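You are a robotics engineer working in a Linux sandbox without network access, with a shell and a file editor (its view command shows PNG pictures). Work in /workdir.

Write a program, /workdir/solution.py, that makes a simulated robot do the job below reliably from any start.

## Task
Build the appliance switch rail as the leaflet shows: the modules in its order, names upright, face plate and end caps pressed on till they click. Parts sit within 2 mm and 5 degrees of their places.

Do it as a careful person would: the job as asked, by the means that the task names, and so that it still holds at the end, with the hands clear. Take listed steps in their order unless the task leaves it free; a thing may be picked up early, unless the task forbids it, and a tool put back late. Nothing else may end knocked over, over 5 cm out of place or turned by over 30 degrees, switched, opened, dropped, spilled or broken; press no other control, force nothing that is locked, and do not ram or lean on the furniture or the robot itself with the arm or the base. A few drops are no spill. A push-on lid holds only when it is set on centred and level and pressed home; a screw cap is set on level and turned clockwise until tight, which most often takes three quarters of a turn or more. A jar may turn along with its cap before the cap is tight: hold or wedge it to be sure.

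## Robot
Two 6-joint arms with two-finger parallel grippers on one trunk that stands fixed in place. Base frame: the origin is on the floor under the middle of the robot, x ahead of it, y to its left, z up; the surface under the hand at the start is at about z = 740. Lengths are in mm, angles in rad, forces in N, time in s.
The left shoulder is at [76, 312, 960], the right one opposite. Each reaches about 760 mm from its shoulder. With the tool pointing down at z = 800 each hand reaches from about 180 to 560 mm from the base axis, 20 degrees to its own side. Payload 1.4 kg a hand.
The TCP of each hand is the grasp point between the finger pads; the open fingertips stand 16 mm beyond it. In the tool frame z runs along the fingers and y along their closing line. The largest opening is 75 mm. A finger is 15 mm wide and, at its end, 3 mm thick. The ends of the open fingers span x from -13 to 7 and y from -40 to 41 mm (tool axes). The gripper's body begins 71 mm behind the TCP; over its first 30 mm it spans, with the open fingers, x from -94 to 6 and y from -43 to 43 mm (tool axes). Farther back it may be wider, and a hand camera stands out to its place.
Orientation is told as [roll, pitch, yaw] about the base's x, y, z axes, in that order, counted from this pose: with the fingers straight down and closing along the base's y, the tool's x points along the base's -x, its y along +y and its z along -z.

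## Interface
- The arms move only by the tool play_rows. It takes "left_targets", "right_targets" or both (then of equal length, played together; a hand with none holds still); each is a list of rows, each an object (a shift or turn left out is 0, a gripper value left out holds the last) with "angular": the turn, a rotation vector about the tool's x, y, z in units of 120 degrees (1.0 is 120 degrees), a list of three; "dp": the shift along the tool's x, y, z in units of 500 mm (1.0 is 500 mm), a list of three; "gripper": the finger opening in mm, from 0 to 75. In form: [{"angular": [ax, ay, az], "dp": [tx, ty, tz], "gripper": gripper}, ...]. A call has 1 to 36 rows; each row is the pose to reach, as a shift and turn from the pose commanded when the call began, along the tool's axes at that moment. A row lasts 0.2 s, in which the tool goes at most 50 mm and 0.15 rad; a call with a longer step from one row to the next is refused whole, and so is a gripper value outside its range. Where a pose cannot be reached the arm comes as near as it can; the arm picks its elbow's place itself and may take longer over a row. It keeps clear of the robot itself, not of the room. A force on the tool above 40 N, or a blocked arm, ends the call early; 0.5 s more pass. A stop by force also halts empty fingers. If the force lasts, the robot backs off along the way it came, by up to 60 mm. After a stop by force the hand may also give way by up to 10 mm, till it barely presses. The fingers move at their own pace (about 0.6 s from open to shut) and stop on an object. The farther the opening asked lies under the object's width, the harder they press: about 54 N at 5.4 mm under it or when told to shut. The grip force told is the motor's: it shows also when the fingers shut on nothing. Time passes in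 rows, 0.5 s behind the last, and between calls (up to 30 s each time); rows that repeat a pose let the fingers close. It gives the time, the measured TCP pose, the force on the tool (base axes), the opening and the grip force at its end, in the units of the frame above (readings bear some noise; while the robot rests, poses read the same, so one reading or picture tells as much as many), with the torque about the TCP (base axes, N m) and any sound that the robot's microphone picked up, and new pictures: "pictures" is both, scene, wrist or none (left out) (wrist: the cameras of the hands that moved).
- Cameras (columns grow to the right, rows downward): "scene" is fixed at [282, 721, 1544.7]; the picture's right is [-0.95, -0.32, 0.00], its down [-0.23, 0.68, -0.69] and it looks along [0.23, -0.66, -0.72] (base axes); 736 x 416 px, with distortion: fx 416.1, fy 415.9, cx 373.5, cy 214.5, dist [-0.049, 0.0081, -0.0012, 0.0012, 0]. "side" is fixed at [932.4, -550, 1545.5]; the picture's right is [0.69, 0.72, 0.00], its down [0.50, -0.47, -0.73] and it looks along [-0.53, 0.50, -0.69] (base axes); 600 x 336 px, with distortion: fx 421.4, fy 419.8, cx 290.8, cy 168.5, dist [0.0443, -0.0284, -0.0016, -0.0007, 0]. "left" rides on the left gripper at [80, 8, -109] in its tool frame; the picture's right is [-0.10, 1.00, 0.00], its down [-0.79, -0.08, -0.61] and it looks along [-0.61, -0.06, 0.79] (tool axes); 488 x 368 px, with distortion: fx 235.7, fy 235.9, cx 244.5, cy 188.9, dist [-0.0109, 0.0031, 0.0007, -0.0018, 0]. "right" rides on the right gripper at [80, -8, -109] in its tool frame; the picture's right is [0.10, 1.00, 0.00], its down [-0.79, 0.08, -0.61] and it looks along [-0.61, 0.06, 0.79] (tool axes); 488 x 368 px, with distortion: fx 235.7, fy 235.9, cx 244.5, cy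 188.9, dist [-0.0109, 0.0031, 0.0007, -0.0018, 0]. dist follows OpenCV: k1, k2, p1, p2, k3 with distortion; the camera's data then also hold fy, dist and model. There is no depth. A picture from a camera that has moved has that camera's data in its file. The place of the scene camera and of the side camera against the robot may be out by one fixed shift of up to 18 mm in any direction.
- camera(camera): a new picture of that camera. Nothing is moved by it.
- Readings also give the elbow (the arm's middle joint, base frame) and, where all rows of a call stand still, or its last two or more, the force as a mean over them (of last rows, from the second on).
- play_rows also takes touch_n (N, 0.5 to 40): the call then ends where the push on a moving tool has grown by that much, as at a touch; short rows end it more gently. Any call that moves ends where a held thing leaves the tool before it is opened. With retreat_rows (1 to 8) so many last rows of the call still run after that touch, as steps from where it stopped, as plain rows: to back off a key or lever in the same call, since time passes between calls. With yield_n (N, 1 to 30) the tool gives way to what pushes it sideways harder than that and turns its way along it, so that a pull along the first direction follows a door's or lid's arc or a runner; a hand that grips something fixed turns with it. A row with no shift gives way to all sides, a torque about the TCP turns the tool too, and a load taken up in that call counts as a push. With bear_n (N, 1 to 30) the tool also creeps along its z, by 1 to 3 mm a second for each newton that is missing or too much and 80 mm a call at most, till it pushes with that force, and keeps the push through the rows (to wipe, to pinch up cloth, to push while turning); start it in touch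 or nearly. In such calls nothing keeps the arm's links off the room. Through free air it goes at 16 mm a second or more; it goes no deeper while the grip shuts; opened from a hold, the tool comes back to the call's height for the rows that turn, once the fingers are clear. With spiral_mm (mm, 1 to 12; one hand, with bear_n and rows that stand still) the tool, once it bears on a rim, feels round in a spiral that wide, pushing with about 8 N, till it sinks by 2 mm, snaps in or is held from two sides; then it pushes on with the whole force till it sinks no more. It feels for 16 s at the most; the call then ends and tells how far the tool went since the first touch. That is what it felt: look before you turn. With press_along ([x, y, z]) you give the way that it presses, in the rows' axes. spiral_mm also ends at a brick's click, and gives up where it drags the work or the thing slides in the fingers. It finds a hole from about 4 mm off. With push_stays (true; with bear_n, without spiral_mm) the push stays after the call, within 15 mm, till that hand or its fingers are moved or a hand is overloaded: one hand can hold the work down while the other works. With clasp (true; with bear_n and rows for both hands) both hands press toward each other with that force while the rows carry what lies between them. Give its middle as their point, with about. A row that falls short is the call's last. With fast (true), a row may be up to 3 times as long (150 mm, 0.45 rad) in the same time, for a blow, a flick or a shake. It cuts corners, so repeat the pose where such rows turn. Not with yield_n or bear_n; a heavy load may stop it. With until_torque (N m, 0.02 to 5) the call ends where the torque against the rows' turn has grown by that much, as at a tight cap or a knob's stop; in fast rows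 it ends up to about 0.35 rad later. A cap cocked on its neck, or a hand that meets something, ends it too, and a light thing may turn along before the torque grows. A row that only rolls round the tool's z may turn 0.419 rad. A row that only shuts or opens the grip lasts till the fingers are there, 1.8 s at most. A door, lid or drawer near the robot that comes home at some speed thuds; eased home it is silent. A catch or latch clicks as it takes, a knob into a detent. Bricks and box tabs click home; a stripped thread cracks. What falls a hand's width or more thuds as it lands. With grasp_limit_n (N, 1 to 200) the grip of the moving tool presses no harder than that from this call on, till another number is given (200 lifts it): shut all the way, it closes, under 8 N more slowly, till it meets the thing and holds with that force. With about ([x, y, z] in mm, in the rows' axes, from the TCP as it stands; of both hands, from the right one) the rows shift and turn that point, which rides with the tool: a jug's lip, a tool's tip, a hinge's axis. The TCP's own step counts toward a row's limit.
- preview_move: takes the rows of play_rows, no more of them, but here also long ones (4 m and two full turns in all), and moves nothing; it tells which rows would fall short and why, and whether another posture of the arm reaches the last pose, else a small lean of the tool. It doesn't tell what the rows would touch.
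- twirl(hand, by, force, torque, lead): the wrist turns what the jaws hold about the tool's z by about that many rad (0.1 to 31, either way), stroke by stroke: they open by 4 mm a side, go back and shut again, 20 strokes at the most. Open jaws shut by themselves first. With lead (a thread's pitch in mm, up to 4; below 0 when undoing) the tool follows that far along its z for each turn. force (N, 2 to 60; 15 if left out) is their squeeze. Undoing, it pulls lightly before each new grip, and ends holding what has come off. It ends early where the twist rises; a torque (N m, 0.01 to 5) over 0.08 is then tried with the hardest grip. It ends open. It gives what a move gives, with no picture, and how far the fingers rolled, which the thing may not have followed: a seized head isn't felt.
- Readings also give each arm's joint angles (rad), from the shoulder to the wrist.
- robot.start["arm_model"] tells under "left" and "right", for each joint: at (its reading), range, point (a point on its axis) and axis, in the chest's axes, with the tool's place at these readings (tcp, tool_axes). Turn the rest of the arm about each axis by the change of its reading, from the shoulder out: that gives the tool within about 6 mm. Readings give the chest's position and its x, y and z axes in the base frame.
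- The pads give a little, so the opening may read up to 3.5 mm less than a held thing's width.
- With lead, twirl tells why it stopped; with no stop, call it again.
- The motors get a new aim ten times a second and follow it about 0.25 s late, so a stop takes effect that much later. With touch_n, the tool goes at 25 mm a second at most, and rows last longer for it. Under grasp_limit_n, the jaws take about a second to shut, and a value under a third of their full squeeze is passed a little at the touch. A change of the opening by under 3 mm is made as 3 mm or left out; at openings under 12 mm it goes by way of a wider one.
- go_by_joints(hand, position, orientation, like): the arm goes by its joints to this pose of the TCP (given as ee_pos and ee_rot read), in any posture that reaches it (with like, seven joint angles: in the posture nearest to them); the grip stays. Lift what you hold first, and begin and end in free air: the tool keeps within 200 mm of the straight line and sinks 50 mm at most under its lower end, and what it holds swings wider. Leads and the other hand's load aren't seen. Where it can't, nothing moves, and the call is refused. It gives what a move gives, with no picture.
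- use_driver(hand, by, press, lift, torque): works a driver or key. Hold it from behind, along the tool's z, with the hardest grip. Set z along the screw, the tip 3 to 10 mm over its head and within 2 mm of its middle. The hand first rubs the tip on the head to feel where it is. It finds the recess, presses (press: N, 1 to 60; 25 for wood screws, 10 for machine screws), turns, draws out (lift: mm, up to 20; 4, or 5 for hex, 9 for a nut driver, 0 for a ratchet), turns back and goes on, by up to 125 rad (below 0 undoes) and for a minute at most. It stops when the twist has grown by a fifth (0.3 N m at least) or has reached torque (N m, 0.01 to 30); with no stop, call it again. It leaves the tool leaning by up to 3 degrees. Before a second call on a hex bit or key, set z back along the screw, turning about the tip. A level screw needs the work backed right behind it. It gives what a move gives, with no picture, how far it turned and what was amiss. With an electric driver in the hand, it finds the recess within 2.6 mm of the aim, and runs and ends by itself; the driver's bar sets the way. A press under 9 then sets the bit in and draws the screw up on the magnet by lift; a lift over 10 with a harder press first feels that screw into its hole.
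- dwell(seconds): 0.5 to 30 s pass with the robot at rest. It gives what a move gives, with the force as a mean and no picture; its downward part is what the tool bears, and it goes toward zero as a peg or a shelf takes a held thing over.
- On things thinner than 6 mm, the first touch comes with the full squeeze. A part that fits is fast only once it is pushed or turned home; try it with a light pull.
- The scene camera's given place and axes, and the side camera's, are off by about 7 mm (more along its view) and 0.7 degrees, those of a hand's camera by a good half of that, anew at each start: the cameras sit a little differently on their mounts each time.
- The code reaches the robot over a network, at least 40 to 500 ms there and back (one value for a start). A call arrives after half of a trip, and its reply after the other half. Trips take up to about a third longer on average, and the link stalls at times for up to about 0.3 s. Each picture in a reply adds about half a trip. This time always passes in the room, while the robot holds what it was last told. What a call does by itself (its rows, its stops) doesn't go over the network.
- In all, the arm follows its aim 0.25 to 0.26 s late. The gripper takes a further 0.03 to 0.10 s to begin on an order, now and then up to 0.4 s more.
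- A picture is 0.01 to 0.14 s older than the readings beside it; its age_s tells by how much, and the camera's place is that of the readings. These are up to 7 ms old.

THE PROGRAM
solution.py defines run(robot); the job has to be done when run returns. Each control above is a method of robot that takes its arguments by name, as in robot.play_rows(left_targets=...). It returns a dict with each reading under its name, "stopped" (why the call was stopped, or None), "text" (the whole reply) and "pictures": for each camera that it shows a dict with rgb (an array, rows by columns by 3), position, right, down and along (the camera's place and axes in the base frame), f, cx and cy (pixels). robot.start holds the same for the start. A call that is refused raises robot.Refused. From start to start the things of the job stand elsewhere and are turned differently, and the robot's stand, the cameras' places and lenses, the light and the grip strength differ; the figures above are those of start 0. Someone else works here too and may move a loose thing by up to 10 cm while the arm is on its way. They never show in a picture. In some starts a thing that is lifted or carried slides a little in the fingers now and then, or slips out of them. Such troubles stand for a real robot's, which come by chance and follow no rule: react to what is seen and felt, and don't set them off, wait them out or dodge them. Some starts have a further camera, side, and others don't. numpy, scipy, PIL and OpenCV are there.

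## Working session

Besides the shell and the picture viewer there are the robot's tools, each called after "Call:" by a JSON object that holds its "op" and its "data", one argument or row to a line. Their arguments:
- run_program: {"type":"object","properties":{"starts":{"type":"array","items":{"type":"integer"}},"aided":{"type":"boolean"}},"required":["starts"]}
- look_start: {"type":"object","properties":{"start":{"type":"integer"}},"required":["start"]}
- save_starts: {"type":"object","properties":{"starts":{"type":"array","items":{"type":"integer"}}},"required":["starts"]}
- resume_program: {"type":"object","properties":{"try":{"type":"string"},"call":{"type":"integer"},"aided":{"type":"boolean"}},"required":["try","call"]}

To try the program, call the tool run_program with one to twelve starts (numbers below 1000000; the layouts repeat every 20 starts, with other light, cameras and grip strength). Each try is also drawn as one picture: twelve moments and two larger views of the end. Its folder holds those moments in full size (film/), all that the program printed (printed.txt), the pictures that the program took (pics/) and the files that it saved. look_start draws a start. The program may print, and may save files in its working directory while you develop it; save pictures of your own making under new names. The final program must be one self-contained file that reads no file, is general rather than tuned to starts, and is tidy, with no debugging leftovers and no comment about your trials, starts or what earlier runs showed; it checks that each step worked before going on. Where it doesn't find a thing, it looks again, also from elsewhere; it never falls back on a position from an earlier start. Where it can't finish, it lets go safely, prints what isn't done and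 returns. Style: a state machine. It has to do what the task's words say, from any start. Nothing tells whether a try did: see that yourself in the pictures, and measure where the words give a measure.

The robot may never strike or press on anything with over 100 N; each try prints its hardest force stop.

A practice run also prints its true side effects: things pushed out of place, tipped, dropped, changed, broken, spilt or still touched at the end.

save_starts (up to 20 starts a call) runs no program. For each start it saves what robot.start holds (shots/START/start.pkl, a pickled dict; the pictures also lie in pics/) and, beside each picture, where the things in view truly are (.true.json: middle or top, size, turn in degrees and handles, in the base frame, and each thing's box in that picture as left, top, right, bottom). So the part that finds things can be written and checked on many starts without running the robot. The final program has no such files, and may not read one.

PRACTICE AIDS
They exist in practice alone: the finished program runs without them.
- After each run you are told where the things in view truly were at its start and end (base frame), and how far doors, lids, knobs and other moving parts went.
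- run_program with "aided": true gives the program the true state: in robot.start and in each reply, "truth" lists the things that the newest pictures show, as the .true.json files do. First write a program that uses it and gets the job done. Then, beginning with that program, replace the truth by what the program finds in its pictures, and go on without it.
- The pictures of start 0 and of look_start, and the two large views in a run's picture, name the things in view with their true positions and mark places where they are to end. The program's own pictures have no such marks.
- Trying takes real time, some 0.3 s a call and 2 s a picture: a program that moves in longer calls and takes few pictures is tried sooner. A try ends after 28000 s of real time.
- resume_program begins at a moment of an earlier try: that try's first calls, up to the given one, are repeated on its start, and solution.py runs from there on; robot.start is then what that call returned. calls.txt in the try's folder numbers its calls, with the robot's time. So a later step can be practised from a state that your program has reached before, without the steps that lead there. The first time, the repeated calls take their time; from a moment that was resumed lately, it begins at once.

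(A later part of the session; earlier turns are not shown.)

```bash
cd /workdir; cat src/c_view.py src/d_belief.py
```

```text
# --------------------------------------------------------------------------- pictures

# Outline of the left hand's shut fingers as its camera sees them, in the tool frame.
FINGER_OUTLINE = np.array([
    [(5.8, -25.3, -57.8), (6.2, -24.8, -52.9), (6.0, -7.45, -11.1), (6.1, -1.8, 19.2),
     (1.6, -0.3, 16.85), (-5.25, -0.1, 16.2), (-18.1, -0.2, 2.55), (-54.7, -2.4, -40.55)],
    [(3.9, 24.95, -65.2), (5.95, 23.3, -48.9), (6.0, 7.4, -11.0), (6.0, 2.55, 15.7),
     (5.1, 0.35, 16.65), (-4.9, 0.15, 16.05), (-17.1, 0.2, 2.9), (-45.9, 2.05, -29.45)]])
FINGER_TIP = np.array([0.5, 0.0, 16.3])


def finger_outlines(side, opening):
    outlines = FINGER_OUTLINE + np.array([-Y, Y])[:, None] * opening / 2
    return outlines * (1, 1 if side == "left" else -1, 1)


class View:
    """One picture with its camera model. T is the camera's pose."""

    def __init__(self, picture):
        self.rgb = picture["rgb"]
        self.height, self.width = self.rgb.shape[:2]
        self.focal = np.array([picture["f"], picture.get("fy", picture["f"])])
        self.centre = np.array([picture["cx"], picture["cy"]]) - 0.5
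        self.dist = np.array(picture.get("dist", np.zeros(5)), float)
        u, _, vt = np.linalg.svd(np.array([picture["right"], picture["down"], picture["along"]]).T)
        self.T = pose(picture["position"], u @ vt)
        self.image = cv2.GaussianBlur(12 * np.sqrt(self.rgb.astype(np.float32) + 6), (0, 0), 0.6)
        self.mask = np.zeros((self.height, self.width), np.uint8)
        self.maps = None

    def pixels(self, points):
        """Pixels of points given in the camera frame."""
        depth = np.maximum(points[..., 2], 1e-3)
        x, y = np.clip(points[..., 0] / depth, -2, 2), np.clip(points[..., 1] / depth, -2, 2)
        k1, k2, p1, p2 = self.dist[:4].tolist()
        r2 = x * x + y * y
        radial = 1 + k1 * r2 + k2 * r2 * r2
        bent = np.stack([x * radial + 2 * p1 * x * y + p2 * (r2 + 2 * x * x),
                         y * radial + 2 * p2 * x * y + p1 * (r2 + 2 * y * y)], -1)
        return bent * self.focal + self.centre

    def project(self, points):
        return self.pixels(carry(inverse(self.T), points))

    def sample(self, uv, image=None):
        uv = uv.astype(np.float32)
        image = self.image if image is None else image
        return cv2.remap(image, uv[..., 0], uv[..., 1], cv2.INTER_LINEAR, borderMode=cv2.BORDER_REPLICATE)

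    def clear(self, uv):
        """Which pixels lie in the picture and aren't hidden by the gripper."""
        u, v = uv[..., 0], uv[..., 1]
        inside = (u > 3) & (u < self.width - 4) & (v > 3) & (v < self.height - 4)
        return inside & (self.mask[(v * inside).astype(int), (u * inside).astype(int)] == 0)

    def hide_gripper(self, outlines, mount):
        fingers = self.pixels(carry(inverse(mount), outlines))
        for uv in fingers:
            polygon = np.r_[uv, [(uv[-1, 0], self.height), (uv[0, 0], self.height)]]
            cv2.fillPoly(self.mask, [polygon.round().astype(np.int32)], 1)
        self.mask[int(fingers[:, 0, 1].min()) - 8:] = 1
        self.mask = cv2.dilate(self.mask, np.ones((7, 7), np.uint8))

    def visible(self, part, parts):
        """Indices of the part's edge points that this camera can see."""
        shape, T = part.shape, part.world
        eye = carry(inverse(T), self.T[:3, 3])
        rays = eye - shape.points
        facing = np.einsum("nkj,nj->nk", shape.normals, rays).max(1) > 0.08 * np.linalg.norm(rays, axis=1)
        local = carry(inverse(self.T) @ T, shape.points)
        index = np.flatnonzero(facing & (local[:, 2] > 30) & self.clear(self.pixels(local)))
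        for other in parts:
            if not len(index):
                break
            M = inverse(other.world) @ T
            points = carry(M, shape.points[index])
            rays = carry(M, eye) - points
            share = np.clip(((other.shape.centre - points) * rays).sum(1) / (rays * rays).sum(1), 0, 1)
            near = np.linalg.norm(points + share[:, None] * rays - other.shape.centre, axis=1) < other.shape.radius + 1
            if not near.any():
                continue
            points, rays = points[near, None], rays[near, None] + 1e-9
            shrink, start = (0.3, 0.0) if other is part else (-0.5, 0.005)
            a = (other.shape.boxes[:, 0] + shrink - points) / rays
            b = (other.shape.boxes[:, 1] - shrink - points) / rays
            enter, leave = np.minimum(a, b).max(2), np.maximum(a, b).min(2)
            near[near] = ((enter < leave) & (leave > start) & (enter < 1) & ((enter > start) | (other is not part))).any(1)
            index = index[~near]
        return index

    def edges(self, M, points, along):
        """Camera points, pixels, pixel normals and pixels per mm of edges in the frame M."""
        local = carry(M, points)
        uv = self.pixels(local)
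        tangent = (self.pixels(local + 0.1 * along @ M[:3, :3].T) - uv) * 10
        scale = np.maximum(np.linalg.norm(tangent, axis=1), 1e-9)
        return local, uv, np.c_[-tangent[:, 1], tangent[:, 0]] / scale[:, None], scale

    def find_edges(self, uv, normal, spread):
        """Offset along the normal and weight of the best edge near each pixel."""
        reach = int(2 * spread + 1.5)
        steps = np.arange(-reach - 0.5, reach + 0.6, 0.5)
        line = uv[:, None] + steps[:, None] * normal[:, None]
        tangent = np.c_[normal[:, 1], -normal[:, 0]][:, None]
        profile = sum(self.sample(line + k * tangent) for k in (-1, 0, 1)) / 3
        slope = np.linalg.norm(profile[:, 2:] - profile[:, :-2], axis=2)
        before, at, after, steps = slope[:, :-2], slope[:, 1:-1], slope[:, 2:], steps[2:-2]
        score = (at >= before) * (at > after) * at / (at + 12) * np.exp(-steps ** 2 / (2 * spread ** 2))
        best = np.arange(len(uv)), score.argmax(1)
        a, b, c = before[best], at[best], after[best]
        offset = steps[best[1]] + 0.5 * np.clip(0.5 * (a - c) / np.minimum(a - 2 * b + c, -1e-6), -1, 1)
        return offset, np.clip((b - 3) / 10, 0, 1) * (score[best] > 0)

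    def pull(self, local, normal):
        """How the pixels move along their normals with a twist of the points about the camera."""
        depth = local[:, 2:]
        linear = self.focal[0] * np.c_[normal, -(normal * local[:, :2]).sum(1, keepdims=True) / depth] / depth
        return np.c_[linear, np.cross(local, linear)]

    def edge_maps(self):
        """Edge strength from 0 to 1 for eight directions of the edge's normal."""
        if self.maps is None:
            smooth = cv2.GaussianBlur(self.image, (0, 0), 0.8)
            gx, gy = cv2.Sobel(smooth, -1, 1, 0) / 8, cv2.Sobel(smooth, -1, 0, 1) / 8
            slopes = [np.linalg.norm(gx * np.cos(a) + gy * np.sin(a), axis=2) for a in np.arange(8) * np.pi / 8]
            self.maps = np.zeros((8, self.height, self.width), np.float32)
            for k in range(8):
                strength = np.maximum(slopes[k] - 1.2 * slopes[k - 4], 0)
                self.maps[k] = cv2.GaussianBlur(np.where(self.mask > 0, 0.15, strength / (strength + 4)), (0, 0), 0.8)
        return self.maps

    def search(self, chosen, parts, cov, tries=1200):
        """The twist of the chosen parts about the camera, drawn from cov, that fits the edges best."""
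        found = []
        for part in chosen:
            index = self.visible(part, parts)
            if len(index):
                found.append(self.edges(inverse(self.T) @ part.world, part.shape.points[index], part.shape.along[index]))
        if sum(len(local) for local, *_ in found) < 12:
            return np.zeros(6)
        local, _, normal, scale = (np.concatenate(column) for column in zip(*found))
        random = np.random.default_rng(0)
        some = random.permutation(len(local))[:260]
        local, normal, weight = local[some].astype(np.float32), normal[some], np.minimum(scale[some], 2)
        direction = np.round(np.arctan2(normal[:, 1], normal[:, 0]) * 8 / np.pi).astype(int) % 8
        maps, root = self.edge_maps(), np.linalg.cholesky(cov + 1e-10 * np.eye(6))
        best = np.zeros((1, 6))
        for width, count, keep in ((1.4, tries, 16), (0.45, tries // 2, 6), (0.15, tries // 4, 1)):
            draws = np.r_[best, best[np.arange(count) % len(best)] + width * random.standard_normal((count, 6))]
            twists = (draws @ root.T).astype(np.float32)
            turned = np.array([rotation(twist[3:]).T for twist in twists], np.float32)
            uv = self.pixels(local @ turned + twists[:, None, :3]).round().astype(int)
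            strength = maps[direction, np.clip(uv[..., 1], 0, self.height - 1), np.clip(uv[..., 0], 0, self.width - 1)]
            score = strength @ weight / weight.sum() - 0.002 * (draws ** 2).sum(1)
            best = draws[np.argsort(-score)[:keep]]
        return root @ best[0]


def fit_mount(view, side, opening, nominal):
    """The camera's true pose in the tool frame, from the outline of the fingers in its picture."""
    points, along, inward = [], [], []
    for outline, sign in zip(finger_outlines(side, opening), (1, -1) if side == "left" else (-1, 1)):
        for a, b, count in zip(outline, outline[1:], (5, 14, 10, 1, 4, 8, 12)):
            for share in (np.arange(count) + 0.5) / count:
                points.append(a + (b - a) * share)
                along.append((b - a) / np.linalg.norm(b - a))
                inward.append(sign)
    points, along = np.array(points), np.array(along)
    local, _, normal, _ = view.edges(inverse(nominal), points, along)
    shifts = np.array(np.meshgrid(*[np.arange(-8, 8.1)] * 3)).reshape(3, -1).T
    uv = view.pixels(local + shifts[:, None])
    grey = cv2.GaussianBlur(view.image.sum(2), (0, 0), 1.0)
    contrast = (view.sample(uv - 1.5 * normal, grey) - view.sample(uv + 1.5 * normal, grey)) * inward
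    mount = nominal @ pose(-shifts[(contrast / (np.abs(contrast) + 40)).sum(1).argmax()])
    prior = np.diag(1 / np.array([3, 3, 3, 0.004, 0.004, 0.004]) ** 2)
    for spread in (3, 2, 2, 1.5, 1.2, 1, 1):
        local, uv, normal, _ = view.edges(inverse(mount), points, along)
        offset, weight = view.find_edges(uv, normal, spread)
        weight = 3 * weight / (1 + (2 * offset / spread) ** 2)
        J = -view.pull(local, normal)
        away = to_twist(inverse(nominal) @ mount)
        mount = mount @ from_twist(np.linalg.solve(prior + (J.T * weight) @ J, J.T @ (weight * offset) - prior @ away))
    return mount


# --------------------------------------------------------------------------- the filter

POOR_MATCH = 0.65


def spread6(flat, high, tip, spin):
    """Covariance of a part's pose: mm sideways, mm up, degrees of tipping, degrees about z."""
    return np.diag(np.r_[flat, flat, high, np.radians([tip, tip, spin])] ** 2)


def in_grip(part, across, slide, rock, swing):
    """Covariance of a held part: it slides and swings between the pads more than across them."""
    M = adjoint(inverse(part.T))
    return M @ np.diag(np.r_[slide, across, slide, np.radians([rock, swing, rock])] ** 2) @ M.T


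class Belief:
    """Joint Kalman filter over the reading errors of the arms and the poses of the parts."""

    def __init__(self):
        self.cov = np.zeros((0, 0))
        self.rows = {}
        self.parts = []

    def enter(self, thing, cov):
        """Takes a thing in, or forgets what was known about it."""
        if thing not in self.rows:
            self.rows[thing] = slice(len(self.cov), len(self.cov) + len(cov))
            self.cov = np.pad(self.cov, (0, len(cov)))
            if isinstance(thing, Part):
                self.parts.append(thing)
        rows = self.rows[thing]
        self.cov[rows], self.cov[:, rows] = 0, 0
        self.cov[rows, rows] = cov

    def loosen(self, thing, cov):
        self.cov[self.rows[thing], self.rows[thing]] += cov

    def fade(self, arm, keep, noise):
        """Lets the passing share of an arm's error decay while the arm moves."""
        rows = slice(self.rows[arm].stop - 6, self.rows[arm].stop)
        arm.error[-6:] *= keep
        self.cov[rows] *= keep
        self.cov[:, rows] *= keep
        self.cov[rows, rows] += noise

    def correct(self, step):
        for thing, rows in self.rows.items():
            thing.correct(step[rows])

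    def snapshot(self):
        return self.cov.copy(), [(thing, thing.T if isinstance(thing, Part) else thing.error.copy()) for thing in self.rows]

    def restore(self, snapshot):
        self.cov = snapshot[0].copy()
        for thing, state in snapshot[1]:
            if isinstance(thing, Part):
                thing.T = state
            else:
                thing.correct(state - thing.error)

    def observe(self, arm, view, ignore=()):
        """Fits the picture; where the fit is poor, tries again with more freedom."""
        parts = [part for part in self.parts if part not in ignore and part.holder in (None, arm)]
        before = self.snapshot()
        score = self.update(arm, view, parts)
        poor = [part for part in parts if part.seen > 40 and part.match < POOR_MATCH and part.kind != "board"]
        if poor or score < 0.75:
            first, matches = self.snapshot(), [(part.seen, part.match) for part in parts]
            self.restore(before)
            if score < 0.75:
                self.loosen(arm, np.diag(np.r_[np.zeros(21), [3.0] * 3, [0.012] * 3] ** 2))
            for part in poor:
                self.loosen(part, in_grip(part, 0.3, 4.0, 0.5, 6.0) if part.holder else spread6(2.5, 0, 0, np.degrees(2 / part.shape.radius)))
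            if self.update(arm, view, parts) < score + 0.01:
                self.restore(first)
                view.T = arm.camera
                for part, (seen, match) in zip(parts, matches):
                    part.seen, part.match = seen, match

    def doubt(self, part):
        """Roughly how far, in mm, the part's edges may lie from where they are thought to be."""
        variance = np.diag(self.cov)[self.rows[part]]
        return np.sqrt(variance[:3].max() + variance[3:].max() * part.shape.radius ** 2)

    def update(self, arm, view, parts):
        """One filter step with a picture of the arm's camera. Returns the share of edges that match."""
        rows, prior = self.rows[arm], np.linalg.inv(self.cov)
        total = np.zeros(len(prior))
        vague = [part for part in parts if self.doubt(part) > (1.5 if part.holder else 2.5)]
        groups = [(arm, [part for part in parts if not part.holder and part not in vague])]
        for thing, chosen in groups + [(part, [part]) for part in vague]:
            view.T, own = arm.camera, self.rows[thing]
            J = -arm.camera_jacobian() if thing is arm else adjoint(inverse(view.T) @ thing.world)
            cov = J @ self.cov[own, own] @ J.T
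            twist = view.search(chosen, parts, cov, 6000 if np.trace(cov[3:, 3:]) > 0.04 ** 2 else 1200)
            step = np.zeros(len(prior))
            step[own] = self.cov[own, own] @ J.T @ np.linalg.solve(cov + 1e-10 * np.eye(6), twist)
            total += step
            self.correct(step)
        for stage, spread in enumerate((2.5, 2.0, 1.6, 1.3, 1.1, 1.1)):
            view.T = arm.camera
            if stage % 2 == 0:
                shown = [(part, view.visible(part, parts)) for part in parts]
            found = []
            for part, index in shown:
                part.seen, part.match = len(index), 0.0
                if len(index):
                    points = part.shape.points[index]
                    _, uv, normal, scale = view.edges(inverse(view.T) @ part.world, points, part.shape.along[index])
                    offset, weight = view.find_edges(uv, normal, spread)
                    part.match = np.mean((np.abs(offset) < 1) & (weight > 0.1))
                    found.append((part, points, uv + offset[:, None] * normal, normal, weight * np.minimum(scale / 1.5, 1)))
            for _ in range(2):
                information, gradient = prior.copy(), -prior @ total
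                to_camera, camera_jacobian = inverse(arm.camera), arm.camera_jacobian()
                for part, points, target, normal, weight in found:
                    M = to_camera @ part.world
                    local = carry(M, points)
                    miss = ((target - view.pixels(local)) * normal).sum(1)
                    weight = 0.7 * weight / (1 + (2 * miss / spread) ** 2)
                    pull = view.pull(local, normal)
                    chain = np.zeros((6, len(prior)))
                    chain[:, self.rows[part]] = adjoint(M)
                    if part.holder is not arm:
                        chain[:, rows] = -camera_jacobian
                    information += chain.T @ ((pull.T * weight) @ pull) @ chain
                    gradient += chain.T @ (pull.T @ (weight * miss))
                step = np.linalg.solve(information, gradient)
                total += step
                self.correct(step)
        view.T = arm.camera
        cov = np.linalg.inv(information)
        self.cov = (cov + cov.T) / 2
        weights = [np.sqrt(part.seen) for part in parts]
        return np.dot(weights, [part.match for part in parts]) / max(sum(weights), 1)
```

```bash
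cd /workdir; cat src/e_arm.py src/f_hand.py
```

```text
# --------------------------------------------------------------------------- the arms

JOINTS = [0, 1, 3, 4, 5, 6]
STIFFNESS = np.array([80, 80, 80, 10, 10, 10]) * 1000.0
FRICTION_LAG = np.array([3.5, 17, 12, 8, 8, 7]) / 1000
BACKLASH = np.array([0.003, 0, 0, 0, 0, 0])
FLEX = np.array([0.1, 0.1, 0.04, 0.05, 0.12, 0.08])
# Errors of the readings: joint offsets, joint flex, base shift, fixed and passing twist of the tool.
ERROR_SPREAD = np.r_[0.02, 0.03, 0.05, 0.07, 0.05, 0.05, [0.04] * 6, [5.0] * 6, [0.01] * 3, [1.3] * 3, [0.004] * 3]
STRAIGHTEST_ELBOW, EASY_ELBOW = 0.25, 0.55


class Trouble(Exception):
    """A step didn't work."""


class OutOfReach(Trouble):
    pass


class Arm:
    """One arm, steered in joint space with allowance for its soft, sticky joints."""

    def __init__(self, robot, side, belief):
        self.robot, self.side, self.belief = robot, side, belief
        self.sign = 1 if side == "left" else -1
        model, chest = robot.start["arm_model"][side], np.array(robot.start["chest position"])
        self.zero = np.array(model["at"])[JOINTS]
        self.limits = np.array(model["range"])[JOINTS].T
        self.pivots = np.array(model["point"])[JOINTS] + chest
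        axes = np.array(model["axis"])[JOINTS]
        self.axes = axes / np.linalg.norm(axes, axis=1, keepdims=True)
        u, _, vt = np.linalg.svd(np.array(model["tool_axes"]).T)
        self.zero_tool = pose(np.array(model["tcp"]) + chest, u @ vt)
        self.error = np.zeros(len(ERROR_SPREAD))
        belief.enter(self, np.diag(ERROR_SPREAD ** 2))
        self.sag, self.lag = np.zeros(6), FRICTION_LAG.copy()
        self.held = None
        self.q = np.array(robot.start[side + "_joint angles"])[JOINTS]
        self.ordered, self.slack = self.q, np.zeros(6)
        self.read(robot.start)
        self.ordered, self.last_look = self.q, self.tool
        view = View(robot.start["pictures"][side])
        self.mount = fit_mount(view, side, self.opening, inverse(self.reading) @ view.T)

    def forward(self, q):
        """Pose of the tool and its Jacobian in the base frame."""
        T, axes, pivots = np.eye(4), [], []
        for axis, pivot, angle in zip(self.axes, self.pivots, q - self.zero):
            axes.append(T[:3, :3] @ axis)
            pivots.append(carry(T, pivot))
            R = rotation(axis * angle)
            T = T @ pose(pivot - R @ pivot, R)
        T = T @ self.zero_tool
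        return T, np.hstack([np.cross(axes, T[:3, 3] - np.array(pivots)), axes]).T

    def solve(self, T, q, offsets=0.0):
        """Joint angles near q for a pose of the model, and the distance that remains."""
        scale = np.array([1, 1, 1, 200, 200, 200])
        for _ in range(60):
            now, J = self.forward(q)
            miss = np.r_[T[:3, 3] - now[:3, 3], rotvec_of(T[:3, :3] @ now[:3, :3].T)] * scale
            if np.linalg.norm(miss) < 0.02:
                break
            J = J * scale[:, None]
            step = np.linalg.solve(J.T @ J + 20 * np.eye(6), J.T @ miss)
            q = np.clip(q + step * min(1, 0.3 / np.abs(step).max()), *(self.limits + offsets))
        return q, np.linalg.norm(miss)

    def joints_for(self, T, q=None):
        """Joint readings at which the unloaded tool truly has the pose T."""
        offsets, base, tool = self.error[:6], self.error[12:15], self.error[15:21] + self.error[21:]
        q, miss = self.solve(pose(-base) @ T @ inverse(from_twist(tool)), (self.q if q is None else q) + offsets, offsets)
        q = q - offsets
        if miss > 0.5 or q[2] < STRAIGHTEST_ELBOW or np.any(q < self.limits[0] + 0.04) or np.any(q > self.limits[1] - 0.04):
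            raise OutOfReach(f"the {self.side} hand can't reach {T[:3, 3].round()}")
        return q

    def ease(self, *poses):
        """The least bend of the elbow over the poses; 0 if one is out of reach."""
        try:
            return min(self.joints_for(T, self.zero)[2] for T in poses)
        except OutOfReach:
            return 0.0

    def eased(self, T):
        """The pose T, leaning outward as far as is needed to reach it with ease."""
        outward = (T[:3, 3] - self.pivots[0]) * (1, 1, 0)
        axis = np.cross(outward / np.linalg.norm(outward), Z)
        for lean in range(0, 40, 3):
            leaning = about(T[:3, 3], turn(axis, lean)) @ T
            if self.ease(leaning) > EASY_ELBOW:
                return leaning
        return T

    def correct(self, step):
        self.error += step
        self.locate()

    def locate(self):
        self.links = self.q - self.slack - (FLEX + self.error[6:12]) * self.load
        T, self.jacobian = self.forward(self.links + self.error[:6])
        self.tool = pose(self.error[12:15]) @ T @ from_twist(self.error[15:21] + self.error[21:])

    @property
    def camera(self):
        return self.tool @ self.mount

    def camera_jacobian(self):
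        """Twist of the camera in its own frame for a change of each error term."""
        to_tool = adjoint(pose(R=self.tool[:3, :3].T))
        joints = to_tool @ self.jacobian
        return adjoint(inverse(self.mount)) @ np.hstack([joints, -joints * self.load, to_tool[:, :3], np.eye(6), np.eye(6)])

    def read(self, reply):
        roll, pitch, yaw = np.degrees(reply[self.side + "_ee_rot"])
        self.reading = pose(reply[self.side + "_ee_pos"]) @ turn(Z, yaw) @ turn(Y, pitch) @ turn(X, roll) @ DOWN
        self.q = self.solve(self.reading, np.array(reply[self.side + "_joint angles"])[JOINTS])[0]
        stretch = self.ordered - self.q - self.sag
        self.load = stretch - np.clip(stretch, -self.lag, self.lag)
        self.opening = reply[self.side + "_grip_width"]
        self.force = np.array(reply[self.side + "_ft_force"])
        self.reply = reply
        self.locate()

    def play(self, orders, grip=None, **options):
        """Sends joint orders as rows. Returns whether a click was heard."""
        steps = [self.ordered]
        for order in orders:
            distance, angle = gap(self.forward(steps[-1])[0], self.forward(order)[0])
            count = int(max(distance / 45, angle / 8)) + 1
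            steps.extend(np.linspace(steps[-1], order, count + 1)[1:])
        clicked = False
        for first in range(1, len(steps), 36):
            chunk, origin = steps[first:first + 36], inverse(self.forward(self.ordered)[0])
            twists = [to_twist(origin @ self.forward(order)[0]) for order in chunk]
            rows = [{"dp": list(t[:3] / 500), "angular": list(t[3:] / np.radians(120))} for t in twists]
            if grip is not None:
                rows = [dict(row, gripper=float(grip)) for row in rows]
            reply = self.robot.play_rows(**{self.side + "_targets": rows}, **options)
            for order in chunk:
                q = np.clip(self.q, order - self.sag - self.lag, order - self.sag + self.lag)
                self.q, self.slack = q, np.clip(self.slack + q - self.q, -BACKLASH, BACKLASH)
            self.ordered = chunk[-1]
            self.read(reply)
            clicked |= "click" in reply["text"]
            if reply["stopped"]:
                self.ordered = self.q
                self.read(reply)
                raise Trouble(f"the {self.side} arm was stopped: {reply['stopped']}")
        return clicked

    def follow(self, poses, forces=None, grip=None, **options):
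        """Leads the tool through true poses, one a row, pushing with the given forces."""
        links, orders = self.links, []
        lead = np.clip((self.ordered - self.q - self.sag) / self.lag, -1, 1)
        slack = self.slack
        for k, T in enumerate(poses):
            previous, links = links, self.joints_for(T, links)
            lead = np.clip(lead + (links - previous) / (0.1 * self.lag), -1, 1)
            slack = np.clip(slack + (links - previous) * 10, -BACKLASH, BACKLASH)
            q = links + slack
            orders.append(q + self.sag + lead * self.lag)
            if forces is not None:
                orders[-1] += (1 + FLEX) * (self.forward(q)[1].T @ forces[k]) / STIFFNESS
        clicked = self.play(orders, grip, **options)
        if forces is None:
            miss = np.clip(q - self.q, -0.02, 0.02) * (np.abs(lead) > 0.9)
            self.sag += 0.4 * miss
            self.lag = np.clip(self.lag + 0.15 * miss * lead, 0.4 * FRICTION_LAG, 2 * FRICTION_LAG)
        return clicked

    def move(self, *waypoints, pace=35.0, grip=None, **options):
        """Moves through free air along straight lines and eases into the last pose."""
        poses, start = [], self.tool
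        for T in waypoints:
            distance, angle = gap(start, T)
            length = max(distance / pace, angle / min(6.5, pace / 3), 0.5)
            shares = np.arange(1, int(length) + 2) / (int(length) + 1)
            if T is waypoints[-1]:
                last = 1 - 1 / len(shares)
                shares = np.r_[shares[:-1], 1 - (1 - last) * np.array([0.4, 0.12, 0.02, 0])]
            poses += [blend(start, T, share) for share in shares]
            start = T
        self.follow(poses, grip=grip, **options)

    def grip(self, opening, **options):
        self.play([self.ordered] * 3, opening, **options)

    def look(self, ignore=(), touching=False):
        """Takes a picture and brings the filter up to date with it."""
        view = View(self.robot.camera(camera=self.side)["pictures"][self.side])
        view.hide_gripper(finger_outlines(self.side, self.opening), self.mount)
        distance, angle = gap(self.last_look, self.tool)
        keep = np.exp(-distance / 200 - angle / 50 - (0.5 if touching else 0.06))
        self.belief.fade(self, keep, np.diag(ERROR_SPREAD[-6:] ** 2) * (1 - keep ** 2))
        self.locate()
        for part in self.belief.parts:
            if part.holder:
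                self.belief.loosen(part, in_grip(part, 0.05, 0.15, 0.1, 0.4))
            elif part.kind != "board":
                self.belief.loosen(part, spread6(0.08, 0, 0, np.degrees(0.05 / part.shape.radius)))
        self.belief.observe(self, view, ignore)
        self.last_look = self.tool
        return view


# --------------------------------------------------------------------------- handling


def raised(T, height):
    return shift(z=height) @ T


class Grasp:
    """Where the tool stands in a part's frame, and how wide the part is there."""

    def __init__(self, tip, yaw, tilt, width, opening):
        self.tip, self.width, self.opening = np.array(tip, float), width, opening
        self.T = pose(tip) @ pointing(yaw, tilt) @ pose(-FINGER_TIP)


def travel(arm, goal, height, grip=None):
    """Goes to goal by way of the given height of the TCP."""
    def over(T):
        return arm.eased(raised(T, max(0.0, height - T[2, 3])))

    waypoints = [over(T) for T in (arm.tool, goal) if T[2, 3] < height - 3]
    if arm.held and arm.tool[2, 3] < height - 30:
        waypoints.insert(0, arm.eased(raised(arm.tool, 14)))
    if np.linalg.norm(arm.tool[:2, 3] - goal[:2, 3]) < 10 and gap(arm.tool, goal)[1] < 15:
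        waypoints = []
    arm.move(*waypoints, arm.eased(goal), grip=grip)


def home_in(arm, goal, tolerance, tries=3):
    """Moves and looks till the tool is at goal(), which each look may change."""
    for _ in range(tries):
        arm.move(goal(), pace=14)
        arm.look()
        distance, angle = gap(arm.tool, goal())
        if distance < tolerance and angle < 1.5:
            break


def take(arm, part, grasp):
    """Grips a part that lies still."""
    travel(arm, raised(part.T @ grasp.T, 35), 860, grip=grasp.opening)
    arm.look()
    if gap(arm.tool, raised(part.T @ grasp.T, 35))[0] > 5:
        home_in(arm, lambda: arm.eased(raised(part.T @ grasp.T, 25)), 3.0)
    home_in(arm, lambda: part.T @ grasp.T, 2.2)
    arm.grip(0)
    if abs(arm.opening - grasp.width + 1) > 3.5:
        raise Trouble(f"the fingers didn't close on the {part.name}")
    held = inverse(arm.tool) @ part.T
    closing = held[:3, :3] @ grasp.T[:3, 1]
    middle = carry(held, grasp.tip)
    part.T = shift(y=-middle[1]) @ about(middle, pose(R=rotation(np.cross(closing, Y)))) @ held
    part.holder, arm.held = arm, part
    arm.belief.enter(part, in_grip(part, 0.4, 0.6, 0.4, 0.8))


def bring(arm, T, clearance):
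    """Carries the held part to the pose T, its underside at the height clearance on the way."""
    part = arm.held
    travel(arm, T @ inverse(part.T), clearance + arm.tool[2, 3] - part.world[2, 3])
    arm.look()


def let_go(arm, opening, rest):
    """Opens the fingers; the part stays on a level support at the height of the pose rest."""
    part, now = arm.held, arm.held.world
    part.T, part.holder, arm.held = shift(now[0, 3], now[1, 3], rest[2, 3]) @ turn(Z, heading(now)), None, None
    arm.grip(opening)
    arm.belief.enter(part, spread6(1.0, 0.2, 0.1, np.degrees(0.7 / part.shape.radius)))


def lead_part(arm, stages, pushed=(0, 0, 0)):
    """Leads the held part through (pose, force, rows) stages. Returns whether it clicked."""
    part = arm.held
    start, pushed = part.world, np.asarray(pushed, float)
    poses, forces = [], []
    for T, force, rows in stages:
        for share in np.arange(1, rows + 1) / rows:
            now = blend(start, T, share)
            poses.append(now @ inverse(part.T))
            push = pushed + (force - pushed) * share
            forces.append(np.r_[push, np.cross(carry(poses[-1], FINGER_TIP) - poses[-1][:3, 3], push)])
        start, pushed = T, force
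    return arm.follow(poses, forces)


def cornered(mouth, corner, back, height, roll, pitch):
    """A part's pose with its corner lowest, drawn back from the mouth's corner by (x, y) mm."""
    side = np.sign(corner)
    lean = turn(Y, side[0] * roll) @ turn(X, -side[1] * pitch)
    return mouth @ shift(-side[0] * back[0], -side[1] * back[1], height) @ about(corner, lean)


def set_down(arm, T, opening):
    """Stands the held part on the table or the board."""
    part = arm.held
    bring(arm, raised(T, 15), 825)
    lead_part(arm, [(raised(T, 2), 0 * Z, 3), (raised(T, -2), -1.5 * Z, 3), (raised(T, -2), -1.5 * Z, 1)])
    lead_part(arm, [(part.world, 0 * Z, 2)])
    let_go(arm, opening, T)
    arm.move(arm.eased(raised(arm.tool, 35)), pace=14)
    arm.look()


def fit_grid(arm, trough):
    grid, corner = arm.held, np.array([23.5, 125 * arm.sign, 0])

    def at(back, height, roll, pitch):
        return cornered(trough.T @ shift(z=TROUGH_HIGH), corner, back, height, roll, pitch)

    bring(arm, at((4, 5), 30, 0, 0), 810)
    home_in(arm, lambda: at((4, 5), 5, 8, 1.2) @ inverse(grid.T), 2.0)
    across, along = (trough.T[:3, :3] * np.sign(corner)).T[:2]
    lead_part(arm, [(at((4, 5), -4, 8, 1.2), -Z, 4), (at((4, 0), -4, 8, 1.2), 4 * along - Z, 5),
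                    (at((4, 0), -4, 8, -0.3), 4 * along - 2 * Z, 4), (at((0, 0), -5, 8, 0), 3 * (across + along) - 2 * Z, 5),
                    (at((0, 0), -6, 0, 0), 3 * (across + along - Z), 5), (at((0, 0), -GRID_SINK, 0, 0), -7 * Z, 4),
                    (at((0, 0), -GRID_SINK, 0, 0), -Z, 4)])
    return at((0, 0), -GRID_SINK, 0, 0)


def fit_module(arm, grid, slot):
    module, corner = arm.held, np.array([-17.5, 10.6 * arm.sign, 0])

    def at(back, height, roll, pitch):
        return cornered(grid.T @ shift(0, SLOT_Y[slot], GRID_HIGH), corner, (back, back), height, roll, pitch)

    bring(arm, at(3, 24, 5, 8), 822)
    home_in(arm, lambda: at(3, 5, 5, 8) @ inverse(module.T), 1.8)
    inward = grid.T[:3, :3] @ np.sign(corner)
    lead_part(arm, [(at(3, -2, 5, 8), -0.5 * Z, 3), (at(0, -4, 5, 8), 2.5 * inward - Z, 5),
                    (at(0, -8, 4, 6), 2 * inward - 2 * Z, 3), (at(0, -12, 0, 0), inward - 2 * Z, 3),
                    (at(0, -MODULE_SINK, 0, 0), -2 * Z, 4), (at(0, -MODULE_SINK, 0, 0), -6 * Z, 2),
                    (at(0, -MODULE_SINK, 0, 0), -Z, 3)])
    return at(0, -MODULE_SINK, 0, 0)
```

```bash
cd /workdir; cat devlib.py; cat solution.py; cat build.sh; ls runs; ls runs/010_start1 | head -50
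```

```text
import pickle,os,time,numpy as np,cv2
from rail import *
import rail
np.set_printoptions(precision=1,suppress=True,linewidth=200)
def overlay(view,parts,sc=2):
    im=cv2.resize(cv2.cvtColor((255*(view.rgb/255.)**.7).astype(np.uint8),cv2.COLOR_RGB2BGR),None,fx=sc,fy=sc,interpolation=cv2.INTER_CUBIC)
    for b in parts:
        i=view.visible(b,parts)
        if not len(i):continue
        for u in view.project(carry(b.world,b.shape.points[i])):cv2.circle(im,tuple(np.round(((u+.5)*sc-.5)*16).astype(int)),10,(255,0,255) if b.holder else (0,255,0),-1,cv2.LINE_AA,4)
    return cv2.rotate(im,cv2.ROTATE_180)
def truth_world(B):
    P={}
    def add(n,k,x,y,z,cov):
        P[n]=Part(n,k,shift(x,y,z));B.enter(P[n],cov)
    add('board','board',568,45,752,spread6(1,.1,.01,.1))
    add('trough','trough',484,45,752,spread6(1,.2,.05,.2));add('grid','grid',571,45,760,spread6(1,.3,.1,.3));add('plate','plate',656,45,760,spread6(1,.3,.1,.3))
    for n,x,y in[('red',493,-225),('fuse1',493,250),('blue',568,415),('fuse2',493,380),('yellow',493,315),('fuse3',568,-325),('green',493,-160),('fuse4',493,-290)]:add(n,'module',x,y,752,spread6(1,.2,.2,1))
    add('capL','cap',493,445,754,spread6(1,.5,.5,1));add('capR','cap',493,-355,754,spread6(1,.5,.5,1))
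    return P
def tw(T):
    t=to_twist(T);return np.r_[t[:3],np.degrees(t[3:])]
class Spy:
    """wraps the robot: counts calls, prints sounds"""
    def __init__(s,robot,n=0): s._r=robot;s.start=robot.start;s.Refused=robot.Refused;s.n=n;s.last=robot.start;s.truth={}
    def __getattr__(s,k):
        if k.startswith('_'): raise AttributeError(k)
        f=getattr(s._r,k)
        def g(**kw):
            r=f(**kw);s.n+=1;s.last=r
            with open('replies.pkl','ab') as fh: pickle.dump((s.n,k,kw,{a:b for a,b in r.items() if a!='pictures'}),fh)
            for t in r.get('truth') or []:
                s.truth[t['name']]=t
            for line in r['text'].split('\n'):
                if 'sound' in line or 'click' in line or 'thud' in line or 'heard' in line: print('   [call',s.n,']',line[:200])
            if r['stopped']:print('   [call',s.n,'] STOPPED',r['stopped'])
            return r
        return g
def save(name,state,arms):
    rb=arms[0].robot;keep=[a.reply for a in arms]
    for a in arms:a.robot=None;a.reply=None
    pickle.dump((rb.n,state),open(f'ck_{name}.pkl','wb'));print('CHECKPOINT',name,'after call',rb.n)
    for a,k in zip(arms,keep):a.robot=rb;a.reply=k
_look=Arm.look
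def look(self,*a,**k):
    before=self.tool.copy();t=time.process_time();view=_look(self,*a,**k);n=self.robot.n
    parts=[p for p in self.belief.parts if p.holder in(None,self)]
    print(f'look {n} {self.side} corr',tw(inverse(before)@self.tool),' '.join(f'{p.name}:{p.seen}/{p.match:.2f}' for p in parts if p.seen>15),f'cpu {time.process_time()-t:.1f}')
    cv2.imwrite(f'o{n:03d}.jpg',overlay(view,parts),[cv2.IMWRITE_JPEG_QUALITY,88])
    return view
Arm.look=look
def replies(run):
    out=[];fh=open(f'/workdir/runs/{run}/replies.pkl','rb')
    while True:
        try:out.append(pickle.load(fh))
        except EOFError:return out
def load(robot,path):
    n,state=pickle.load(open('/workdir/runs/'+path,'rb'));robot=Spy(robot,n)
    for a in state[1]:a.robot=robot;a.reply=robot.start
    return robot,state
def tr_(robot,name,near=None):
    ts=[t for t in robot.last.get('truth') or [] if name in t['name']]
    if near is not None and ts: ts=[min(ts,key=lambda t:np.linalg.norm(np.array(t['centre'])-near))]
    return [(t['centre'],t['yaw']+90,t['tilt'],t['foot_top_z']) for t in ts]
import sys;sys.path.insert(0,'/workdir')
from devlib import *
def run(robot):
    robot,(B,A,P)=load(robot,'010_start1/ck_fuse1.pkl');L,R=A
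    g,tr,pl=P['grid'],P['trough'],P['plate']
    G=Grasp((0,0,3.5),-90,12,54,70);take(L,pl,G);print('plate',L.opening,tw(G.T@pl.T))
    seat=lambda:g.T@shift(z=GRID_SINK)
    c=np.array([-15.7,0,11.5])
    def at(x,y,z,roll): return seat()@shift(x,y,12.2+z)@about(c,turn(Y,-roll))
    def show(k): print('==',k,tw(inverse(seat())@pl.world),'edge',carry(inverse(seat())@pl.world,c)-c,'F',L.force,tr_(robot,'plate'))
    bring(L,at(-2.5,0,22,8),822);show('over')
    save('p',(B,A,P),A)
    home_in(L,lambda:at(-2.5,0,4,8)@inverse(pl.T),1.2);show('hover')
    f0=np.zeros(3)
    def go(k,st):
        nonlocal f0
        print('click',lead_part(L,st,f0));f0=st[-1][1];L.look(touching=True);show(k)
    go('down',[(at(-2.5,0,-2,8),-Z,4),(at(-2.5,0,-2,8),-Z,1)])
    T=at(-2.5,0,-3,8)
    go('wiggle',[(T,-2*Z+2.5*Y,3),(T,-2*Z-2.5*Y,6),(T,-2*Z+2.5*Y,6),(T,-2*Z,3)])
    go('x',[(at(0,0,-4,8),-2*Z+3*X,5),(at(0,0,-4,8),-2*Z+3*X,1)])
    go('level',[(at(0,0,-6,0),-3*Z+2*X,5),(at(0,0,-12,0),-3*Z,4)])
    for f in(8,14,20):go(f,[(at(0,0,-12.2,0),-f*Z,5),(at(0,0,-12.2,0),-f*Z,2)])
    save('q',(B,A,P),A)
    r=robot.play_rows(left_targets=[{'dp':[0,0,0]}]*10,bear_n=28,press_along=list(L.reading[:3,:3].T@-Z));print(r['text']);print(tr_(robot,'plate'))
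    r=robot.dwell(seconds=1);print(r['text'][:200])
#!/bin/sh
cd /workdir; cat src/*.py > rail.py
002_start1
003_start1
004_start1
005_start2
005_start6
006_start1
006_start4
007_start1
008_start1
008_start8
009_start1
010_start1
010_start13
010_start8
011_start1
calls.txt
ck_a.pkl
ck_b.pkl
ck_blue.pkl
ck_fuse1.pkl
ck_fuse2.pkl
ck_fuse3.pkl
ck_fuse4.pkl
ck_green.pkl
ck_red.pkl
ck_yellow.pkl
film
film.png
o002.jpg
o005.jpg
o007.jpg
o009.jpg
o011.jpg
o014.jpg
o019.jpg
o021.jpg
o023.jpg
o026.jpg
o028.jpg
o030.jpg
o033.jpg
o036.jpg
o038.jpg
o040.jpg
o043.jpg
o048.jpg
o051.jpg
o053.jpg
o055.jpg
o058.jpg
o060.jpg
o062.jpg
o065.jpg
o067.jpg
o069.jpg
o072.jpg
o074.jpg
o076.jpg
o078.jpg
o080.jpg
o083.jpg
o085.jpg
o087.jpg
o089.jpg
o092.jpg
```

View /workdir/start0/pics/000_scene.png

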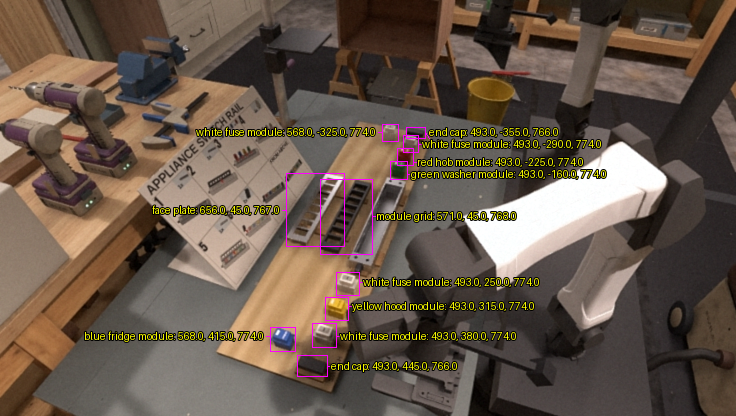

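```bash
cd /workdir; cat runs/011_start1/printed.txt | cut -c1-250; cat runs/011_start1/calls.txt | tail -30 | cut -c1-200; ls runs/011_start1; ls shots/0 shots/0/pics; cat shots/0/pics/*scene*.true.json | head -60
```

```text
look 191 left corr [ 0.2  1.9 -1.8 -0.1 -0.1 -0.1] board:43/0.86 trough:93/0.99 grid:21/1.00 plate:539/0.99 cpu 0.2
look 193 left corr [-0.2  0.2 -0.5 -0.  -0.   0.1] trough:62/0.98 plate:521/0.96 cpu 0.2
plate 53.5 [-0.   0.9  0.2  0.1  0.  -0. ]
look 196 left corr [ 0.8 -1.4  1.7  0.3 -0.   0. ] board:46/0.91 trough:22/0.82 grid:70/0.84 plate:471/0.89 fuse1:38/0.87 blue:39/0.82 fuse2:48/0.88 yellow:36/0.75 fuse3:28/0.96 green:31/0.55 fuse4:31/0.87 cpu 0.3
== over [-4.2  1.9 33.1 -0.  -7.1 -0.5] edge [-5.5  2.  31.1] F [-2.   1.8 -0.9] [([478.0, 48.0, 826.0], 0.0, 7, [815.0, 836.0])]
CHECKPOINT p after call 196
look 198 left corr [0.2 0.3 0.3 0.  0.1 0.1] board:42/0.90 plate:471/0.93 fuse1:23/1.00 blue:25/0.84 fuse2:25/0.88 yellow:24/0.83 fuse3:19/0.53 green:22/0.91 fuse4:24/0.88 cpu 0.3
look 200 left corr [-0.1 -0.2  0.3 -0.  -0.  -0. ] board:42/0.90 plate:471/0.93 fuse1:24/1.00 blue:26/0.92 fuse2:25/1.00 yellow:26/0.81 fuse3:18/0.50 green:22/0.86 fuse4:25/0.88 cpu 0.3
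look 202 left corr [ 0.6 -0.1  0.6  0.   0.  -0. ] board:42/0.90 plate:471/0.89 fuse1:25/0.96 blue:24/0.96 fuse2:33/0.91 yellow:27/0.85 fuse3:26/0.65 green:26/0.88 fuse4:24/0.83 cpu 0.3
== hover [-0.6 -0.1 16.3  0.2 -7.9 -0.1] edge [-2.1 -0.2 14. ] F [ 1.4 -1.6 -1.2] [([481.0, 46.0, 809.0], 0.0, 8, [798.0, 821.0])]
click False
look 204 left corr [ 0.1  0.8 -0.6 -0.1  0.1 -0. ] board:41/0.93 plate:470/0.93 fuse1:26/0.92 blue:24/1.00 fuse2:27/0.96 yellow:26/0.88 fuse3:23/0.87 green:26/0.73 fuse4:26/0.85 cpu 0.2
== down [-2.   0.8 12.1 -0.  -7.5  0.4] edge [-3.4  0.7 10. ] F [ 1.5 -0.9 -1. ] [([480.0, 47.0, 805.0], 1.0, 8, [794.0, 816.0])]
click False
look 206 left corr [ 0.6 -0.4 -0.4  0.  -0.   0.1] board:42/0.90 plate:461/0.91 fuse1:26/0.92 blue:25/0.96 fuse2:27/0.93 yellow:26/0.77 fuse3:27/0.93 green:26/0.77 fuse4:27/0.89 cpu 0.2
== wiggle [-3.   0.3 11.  -0.1 -7.7 -0.3] edge [-4.4  0.4  8.8] F [ 0.3 -2.   0.2] [([479.0, 45.0, 804.0], 0.0, 8, [793.0, 815.0])]
click False
look 208 left corr [-1.8 -0.9 -0.1 -0.2 -0.2  0.1] board:41/0.93 plate:377/0.89 fuse1:39/0.82 blue:44/0.98 fuse2:44/0.95 yellow:35/0.80 fuse3:28/1.00 green:36/0.89 fuse4:36/0.81 cpu 0.3
== x [ 0.9  0.7  8.9  0.4 -8.  -0.1] edge [-0.6  0.6  6.6] F [-4.6  1.4 -0.3] [([484.0, 46.0, 802.0], 0.0, 8, [790.0, 813.0])]
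click False
look 210 left corr [ 0.7 -1.9  1.8  0.   0.1 -0.1] board:33/0.91 plate:154/0.96 fuse1:45/0.96 blue:52/0.98 fuse2:50/0.78 yellow:48/0.94 fuse3:20/0.95 green:46/0.87 fuse4:47/0.89 cpu 0.2
== level [-0.6 -0.7  0.1 -0.6 -0.1  0.1] edge [-0.6 -0.6  0.1] F [ 1.6 -1.4  5.1] [([484.0, 46.0, 794.0], 0.0, 0, [787.0, 801.0])]
click False
look 212 left corr [ 1.1 -0.5 -0.  -0.   0.1 -0.1] board:33/0.91 plate:149/0.97 fuse1:44/0.93 blue:52/0.98 fuse2:50/0.76 yellow:48/1.00 fuse3:20/0.95 green:46/0.83 fuse4:47/0.89 cpu 0.2
== 8 [-1.  -1.1 -0.1 -0.6  0.3  0.1] edge [-0.9 -1.  -0. ] F [ 1.  -1.1  8. ] [([484.0, 46.0, 794.0], 0.0, 0, [787.0, 801.0])]
click False
look 214 left corr [ 0.5  0.6  0.  -0.1  0.  -0. ] board:32/0.88 plate:148/0.97 fuse1:42/0.95 blue:52/0.98 fuse2:50/0.86 yellow:48/1.00 fuse3:19/0.89 green:46/0.83 fuse4:47/0.89 cpu 0.2
== 14 [-0.9 -1.3 -0.2 -0.5  0.6  0.1] edge [-0.8 -1.2 -0.1] F [-0.7  2.7 12.2] [([484.0, 46.0, 794.0], 0.0, 0, [787.0, 801.0])]
click False
look 216 left corr [ 1.1  0.2  0.   0.1  0.2 -0.1] board:32/0.91 plate:147/0.98 fuse1:44/0.95 blue:53/0.92 fuse2:50/0.88 yellow:48/1.00 fuse3:19/0.89 green:46/0.85 fuse4:46/0.89 cpu 0.2
== 20 [-1.1 -1.3 -0.6 -0.7  0.2  0.1] edge [-1.1 -1.2 -0.5] F [ 2.  -0.1 17.6] [([484.0, 46.0, 794.0], 0.0, 0, [787.0, 801.0])]
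CHECKPOINT q after call 216
   [call 217 ] heard: snap
time_s: 438.1
left_ee_pos: [479.2, 25.4, 802.6]
left_ee_rot: [0.099, -0.265, -1.636]
left_ft_force: [2.9, -2.0, 24.7]
left_mean force: [3.29, -2.06, 22.86]
left_ft_torque: [0.21, 0.9, -0.02]
left_grip_width: 53.5
left_gripper_force: 58.7
left_joint angles: [0.595, 0.915, 0.0, 1.197, 0.808, 1.395, -1.007]
left_elbow: [250.0, 170.9, 1121.0]
right_ee_pos: [327.3, -330.9, 963.1]
right_ee_rot: [0.026, 0.035, -0.011]
right_ft_force: [0.1, 0.7, -0.4]
right_mean force: [0.33, -0.02, 0.04]
right_ft_torque: [-0.01, -0.01, 0.01]
right_grip_width: 42.0
right_gripper_force: 0.1
right_joint angles: [-0.112, 0.192, 0.0, 1.689, 1.299, 1.548, -0.101]
right_elbow: [130.1, -308.0, 1218.9]
left joints allow a turn about the tool's z of: [1.047, -3.142]
chest position: [-0.1, -0.1, 960.0]
chest axes: [[1.0, 0.0, 0.0003], [0.0, 1.0, 0.0001], [-0.0003, -0.0001, 1.0]]
heard: snap
[([484.0, 46.0, 793.0], 0.0, 1, [786.0, 800.0])]
time_s: 440.1
left_ee_pos: [479.1, 25.4, 802.6]
left_ee_rot: [0.098, -0.265, -1.635]
left_ft_force: [3.4, -1.2, 24.9]
left_mean force: [3.35, -1.29, 24.81]
left_ft_torque: [0.06, 0.88, -0.03]
left_gri
189 386.6 s camera
190 389.9 s play_rows
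191 390.4 s camera
192 393.1 s play_rows
193 393.6 s camera
194 395.8 s play_rows
195 399.3 s play_rows
196 399.8 s camera
197 402.4 s play_rows
198 402.9 s camera
199 405.2 s play_rows
200 405.7 s camera
201 408.1 s play_rows
202 408.6 s camera
203 411.1 s play_rows
204 411.6 s camera
205 416.8 s play_rows
206 417.3 s camera
207 420.0 s play_rows
208 420.5 s camera
209 423.9 s play_rows
210 424.4 s camera
211 427.3 s play_rows
212 427.8 s camera
213 430.7 s play_rows
214 431.2 s camera
215 434.1 s play_rows
216 434.6 s camera
217 438.1 s play_rows
218 440.1 s dwell
calls.txt
ck_p.pkl
ck_q.pkl
film
film.png
o191.jpg
o193.jpg
o196.jpg
o198.jpg
o200.jpg
o202.jpg
o204.jpg
o206.jpg
o208.jpg
o210.jpg
o212.jpg
o214.jpg
o216.jpg
pics
printed.txt
replies.pkl
solution.py
shots/0:
pics
start.pkl

shots/0/pics:
000_left.json
000_left.png
000_left.true.json
000_right.json
000_right.png
000_right.true.json
000_scene.json
000_scene.png
000_scene.true.json
000_side.json
000_side.png
000_side.true.json
{"time_s": 0.0, "things": [{"name": "module grid", "centre": [571.0, 45.0, 768.0], "size": [250.0, 47.0, 16.0], "yaw": -90.0, "tilt": 0, "foot_top_z": [760.0, 776.0], "box": [320, 179, 372, 254]}, {"name": "red hob module", "centre": [493.0, -225.0, 774.0], "size": [26.0, 42.0, 44.0], "yaw": -90.0, "tilt": 0, "foot_top_z": [752.0, 796.0], "box": [397, 148, 413, 165]}, {"name": "white fuse module", "centre": [493.0, 250.0, 774.0], "size": [26.0, 42.0, 44.0], "yaw": -90.0, "tilt": 0, "foot_top_z": [752.0, 796.0], "box": [336, 272, 359, 295]}, {"name": "blue fridge module", "centre": [568.0, 415.0, 774.0], "size": [26.0, 42.0, 44.0], "yaw": -90.0, "tilt": 0, "foot_top_z": [752.0, 796.0], "box": [270, 327, 295, 351]}, {"name": "white fuse module", "centre": [493.0, 380.0, 774.0], "size": [26.0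, 42.0, 44.0], "yaw": -90.0, "tilt": 0, "foot_top_z": [752.0, 796.0], "box": [312, 323, 336, 347]}, {"name": "yellow hood module", "centre": [493.0, 315.0, 774.0], "size": [26.0, 42.0, 44.0], "yaw": -90.0, "tilt": 0, "foot_top_z": [752.0, 796.0], "box": [325, 297, 348, 320]}, {"name": "white fuse module", "centre": [568.0, -325.0, 774.0], "size": [26.0, 42.0, 44.0], "yaw": -90.0, "tilt": 0, "foot_top_z": [752.0, 796.0], "box": [382, 124, 398, 141]}, {"name": "green washer module", "centre": [493.0, -160.0, 774.0], "size": [26.0, 42.0, 44.0], "yaw": -90.0, "tilt": 0, "foot_top_z": [752.0, 796.0], "box": [390, 161, 407, 179]}, {"name": "white fuse module", "centre": [493.0, -290.0, 774.0], "size": [26.0, 42.0, 44.0], "yaw": -90.0, "tilt": 0, "foot_top_z": [752.0, 796.0], "box": [403, 135, 418, 152]}, {"name": "face plate", "centre": [656.0, 45.0, 767.0], "size": [250.0, 54.0, 14.0], "yaw": -90.0, "tilt": 0, "foot_top_z": [760.0, 774.0], "box": [286, 173, 344, 246]}, {"name": "end cap", "centre": [493.0, 445.0, 766.0], "size": [24.0, 54.0, 25.0], "yaw": -90.0, "tilt": 0, "foot_top_z": [754.0, 779.0], "box": [297, 355, 327, 376]}, {"name": "end cap", "centre": [493.0, -355.0, 766.0], "size": [24.0, 54.0, 25.0], "yaw": -90.0, "tilt": 0, "foot_top_z": [754.0, 779.0], "box": [406, 127, 425, 138]}]}
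```

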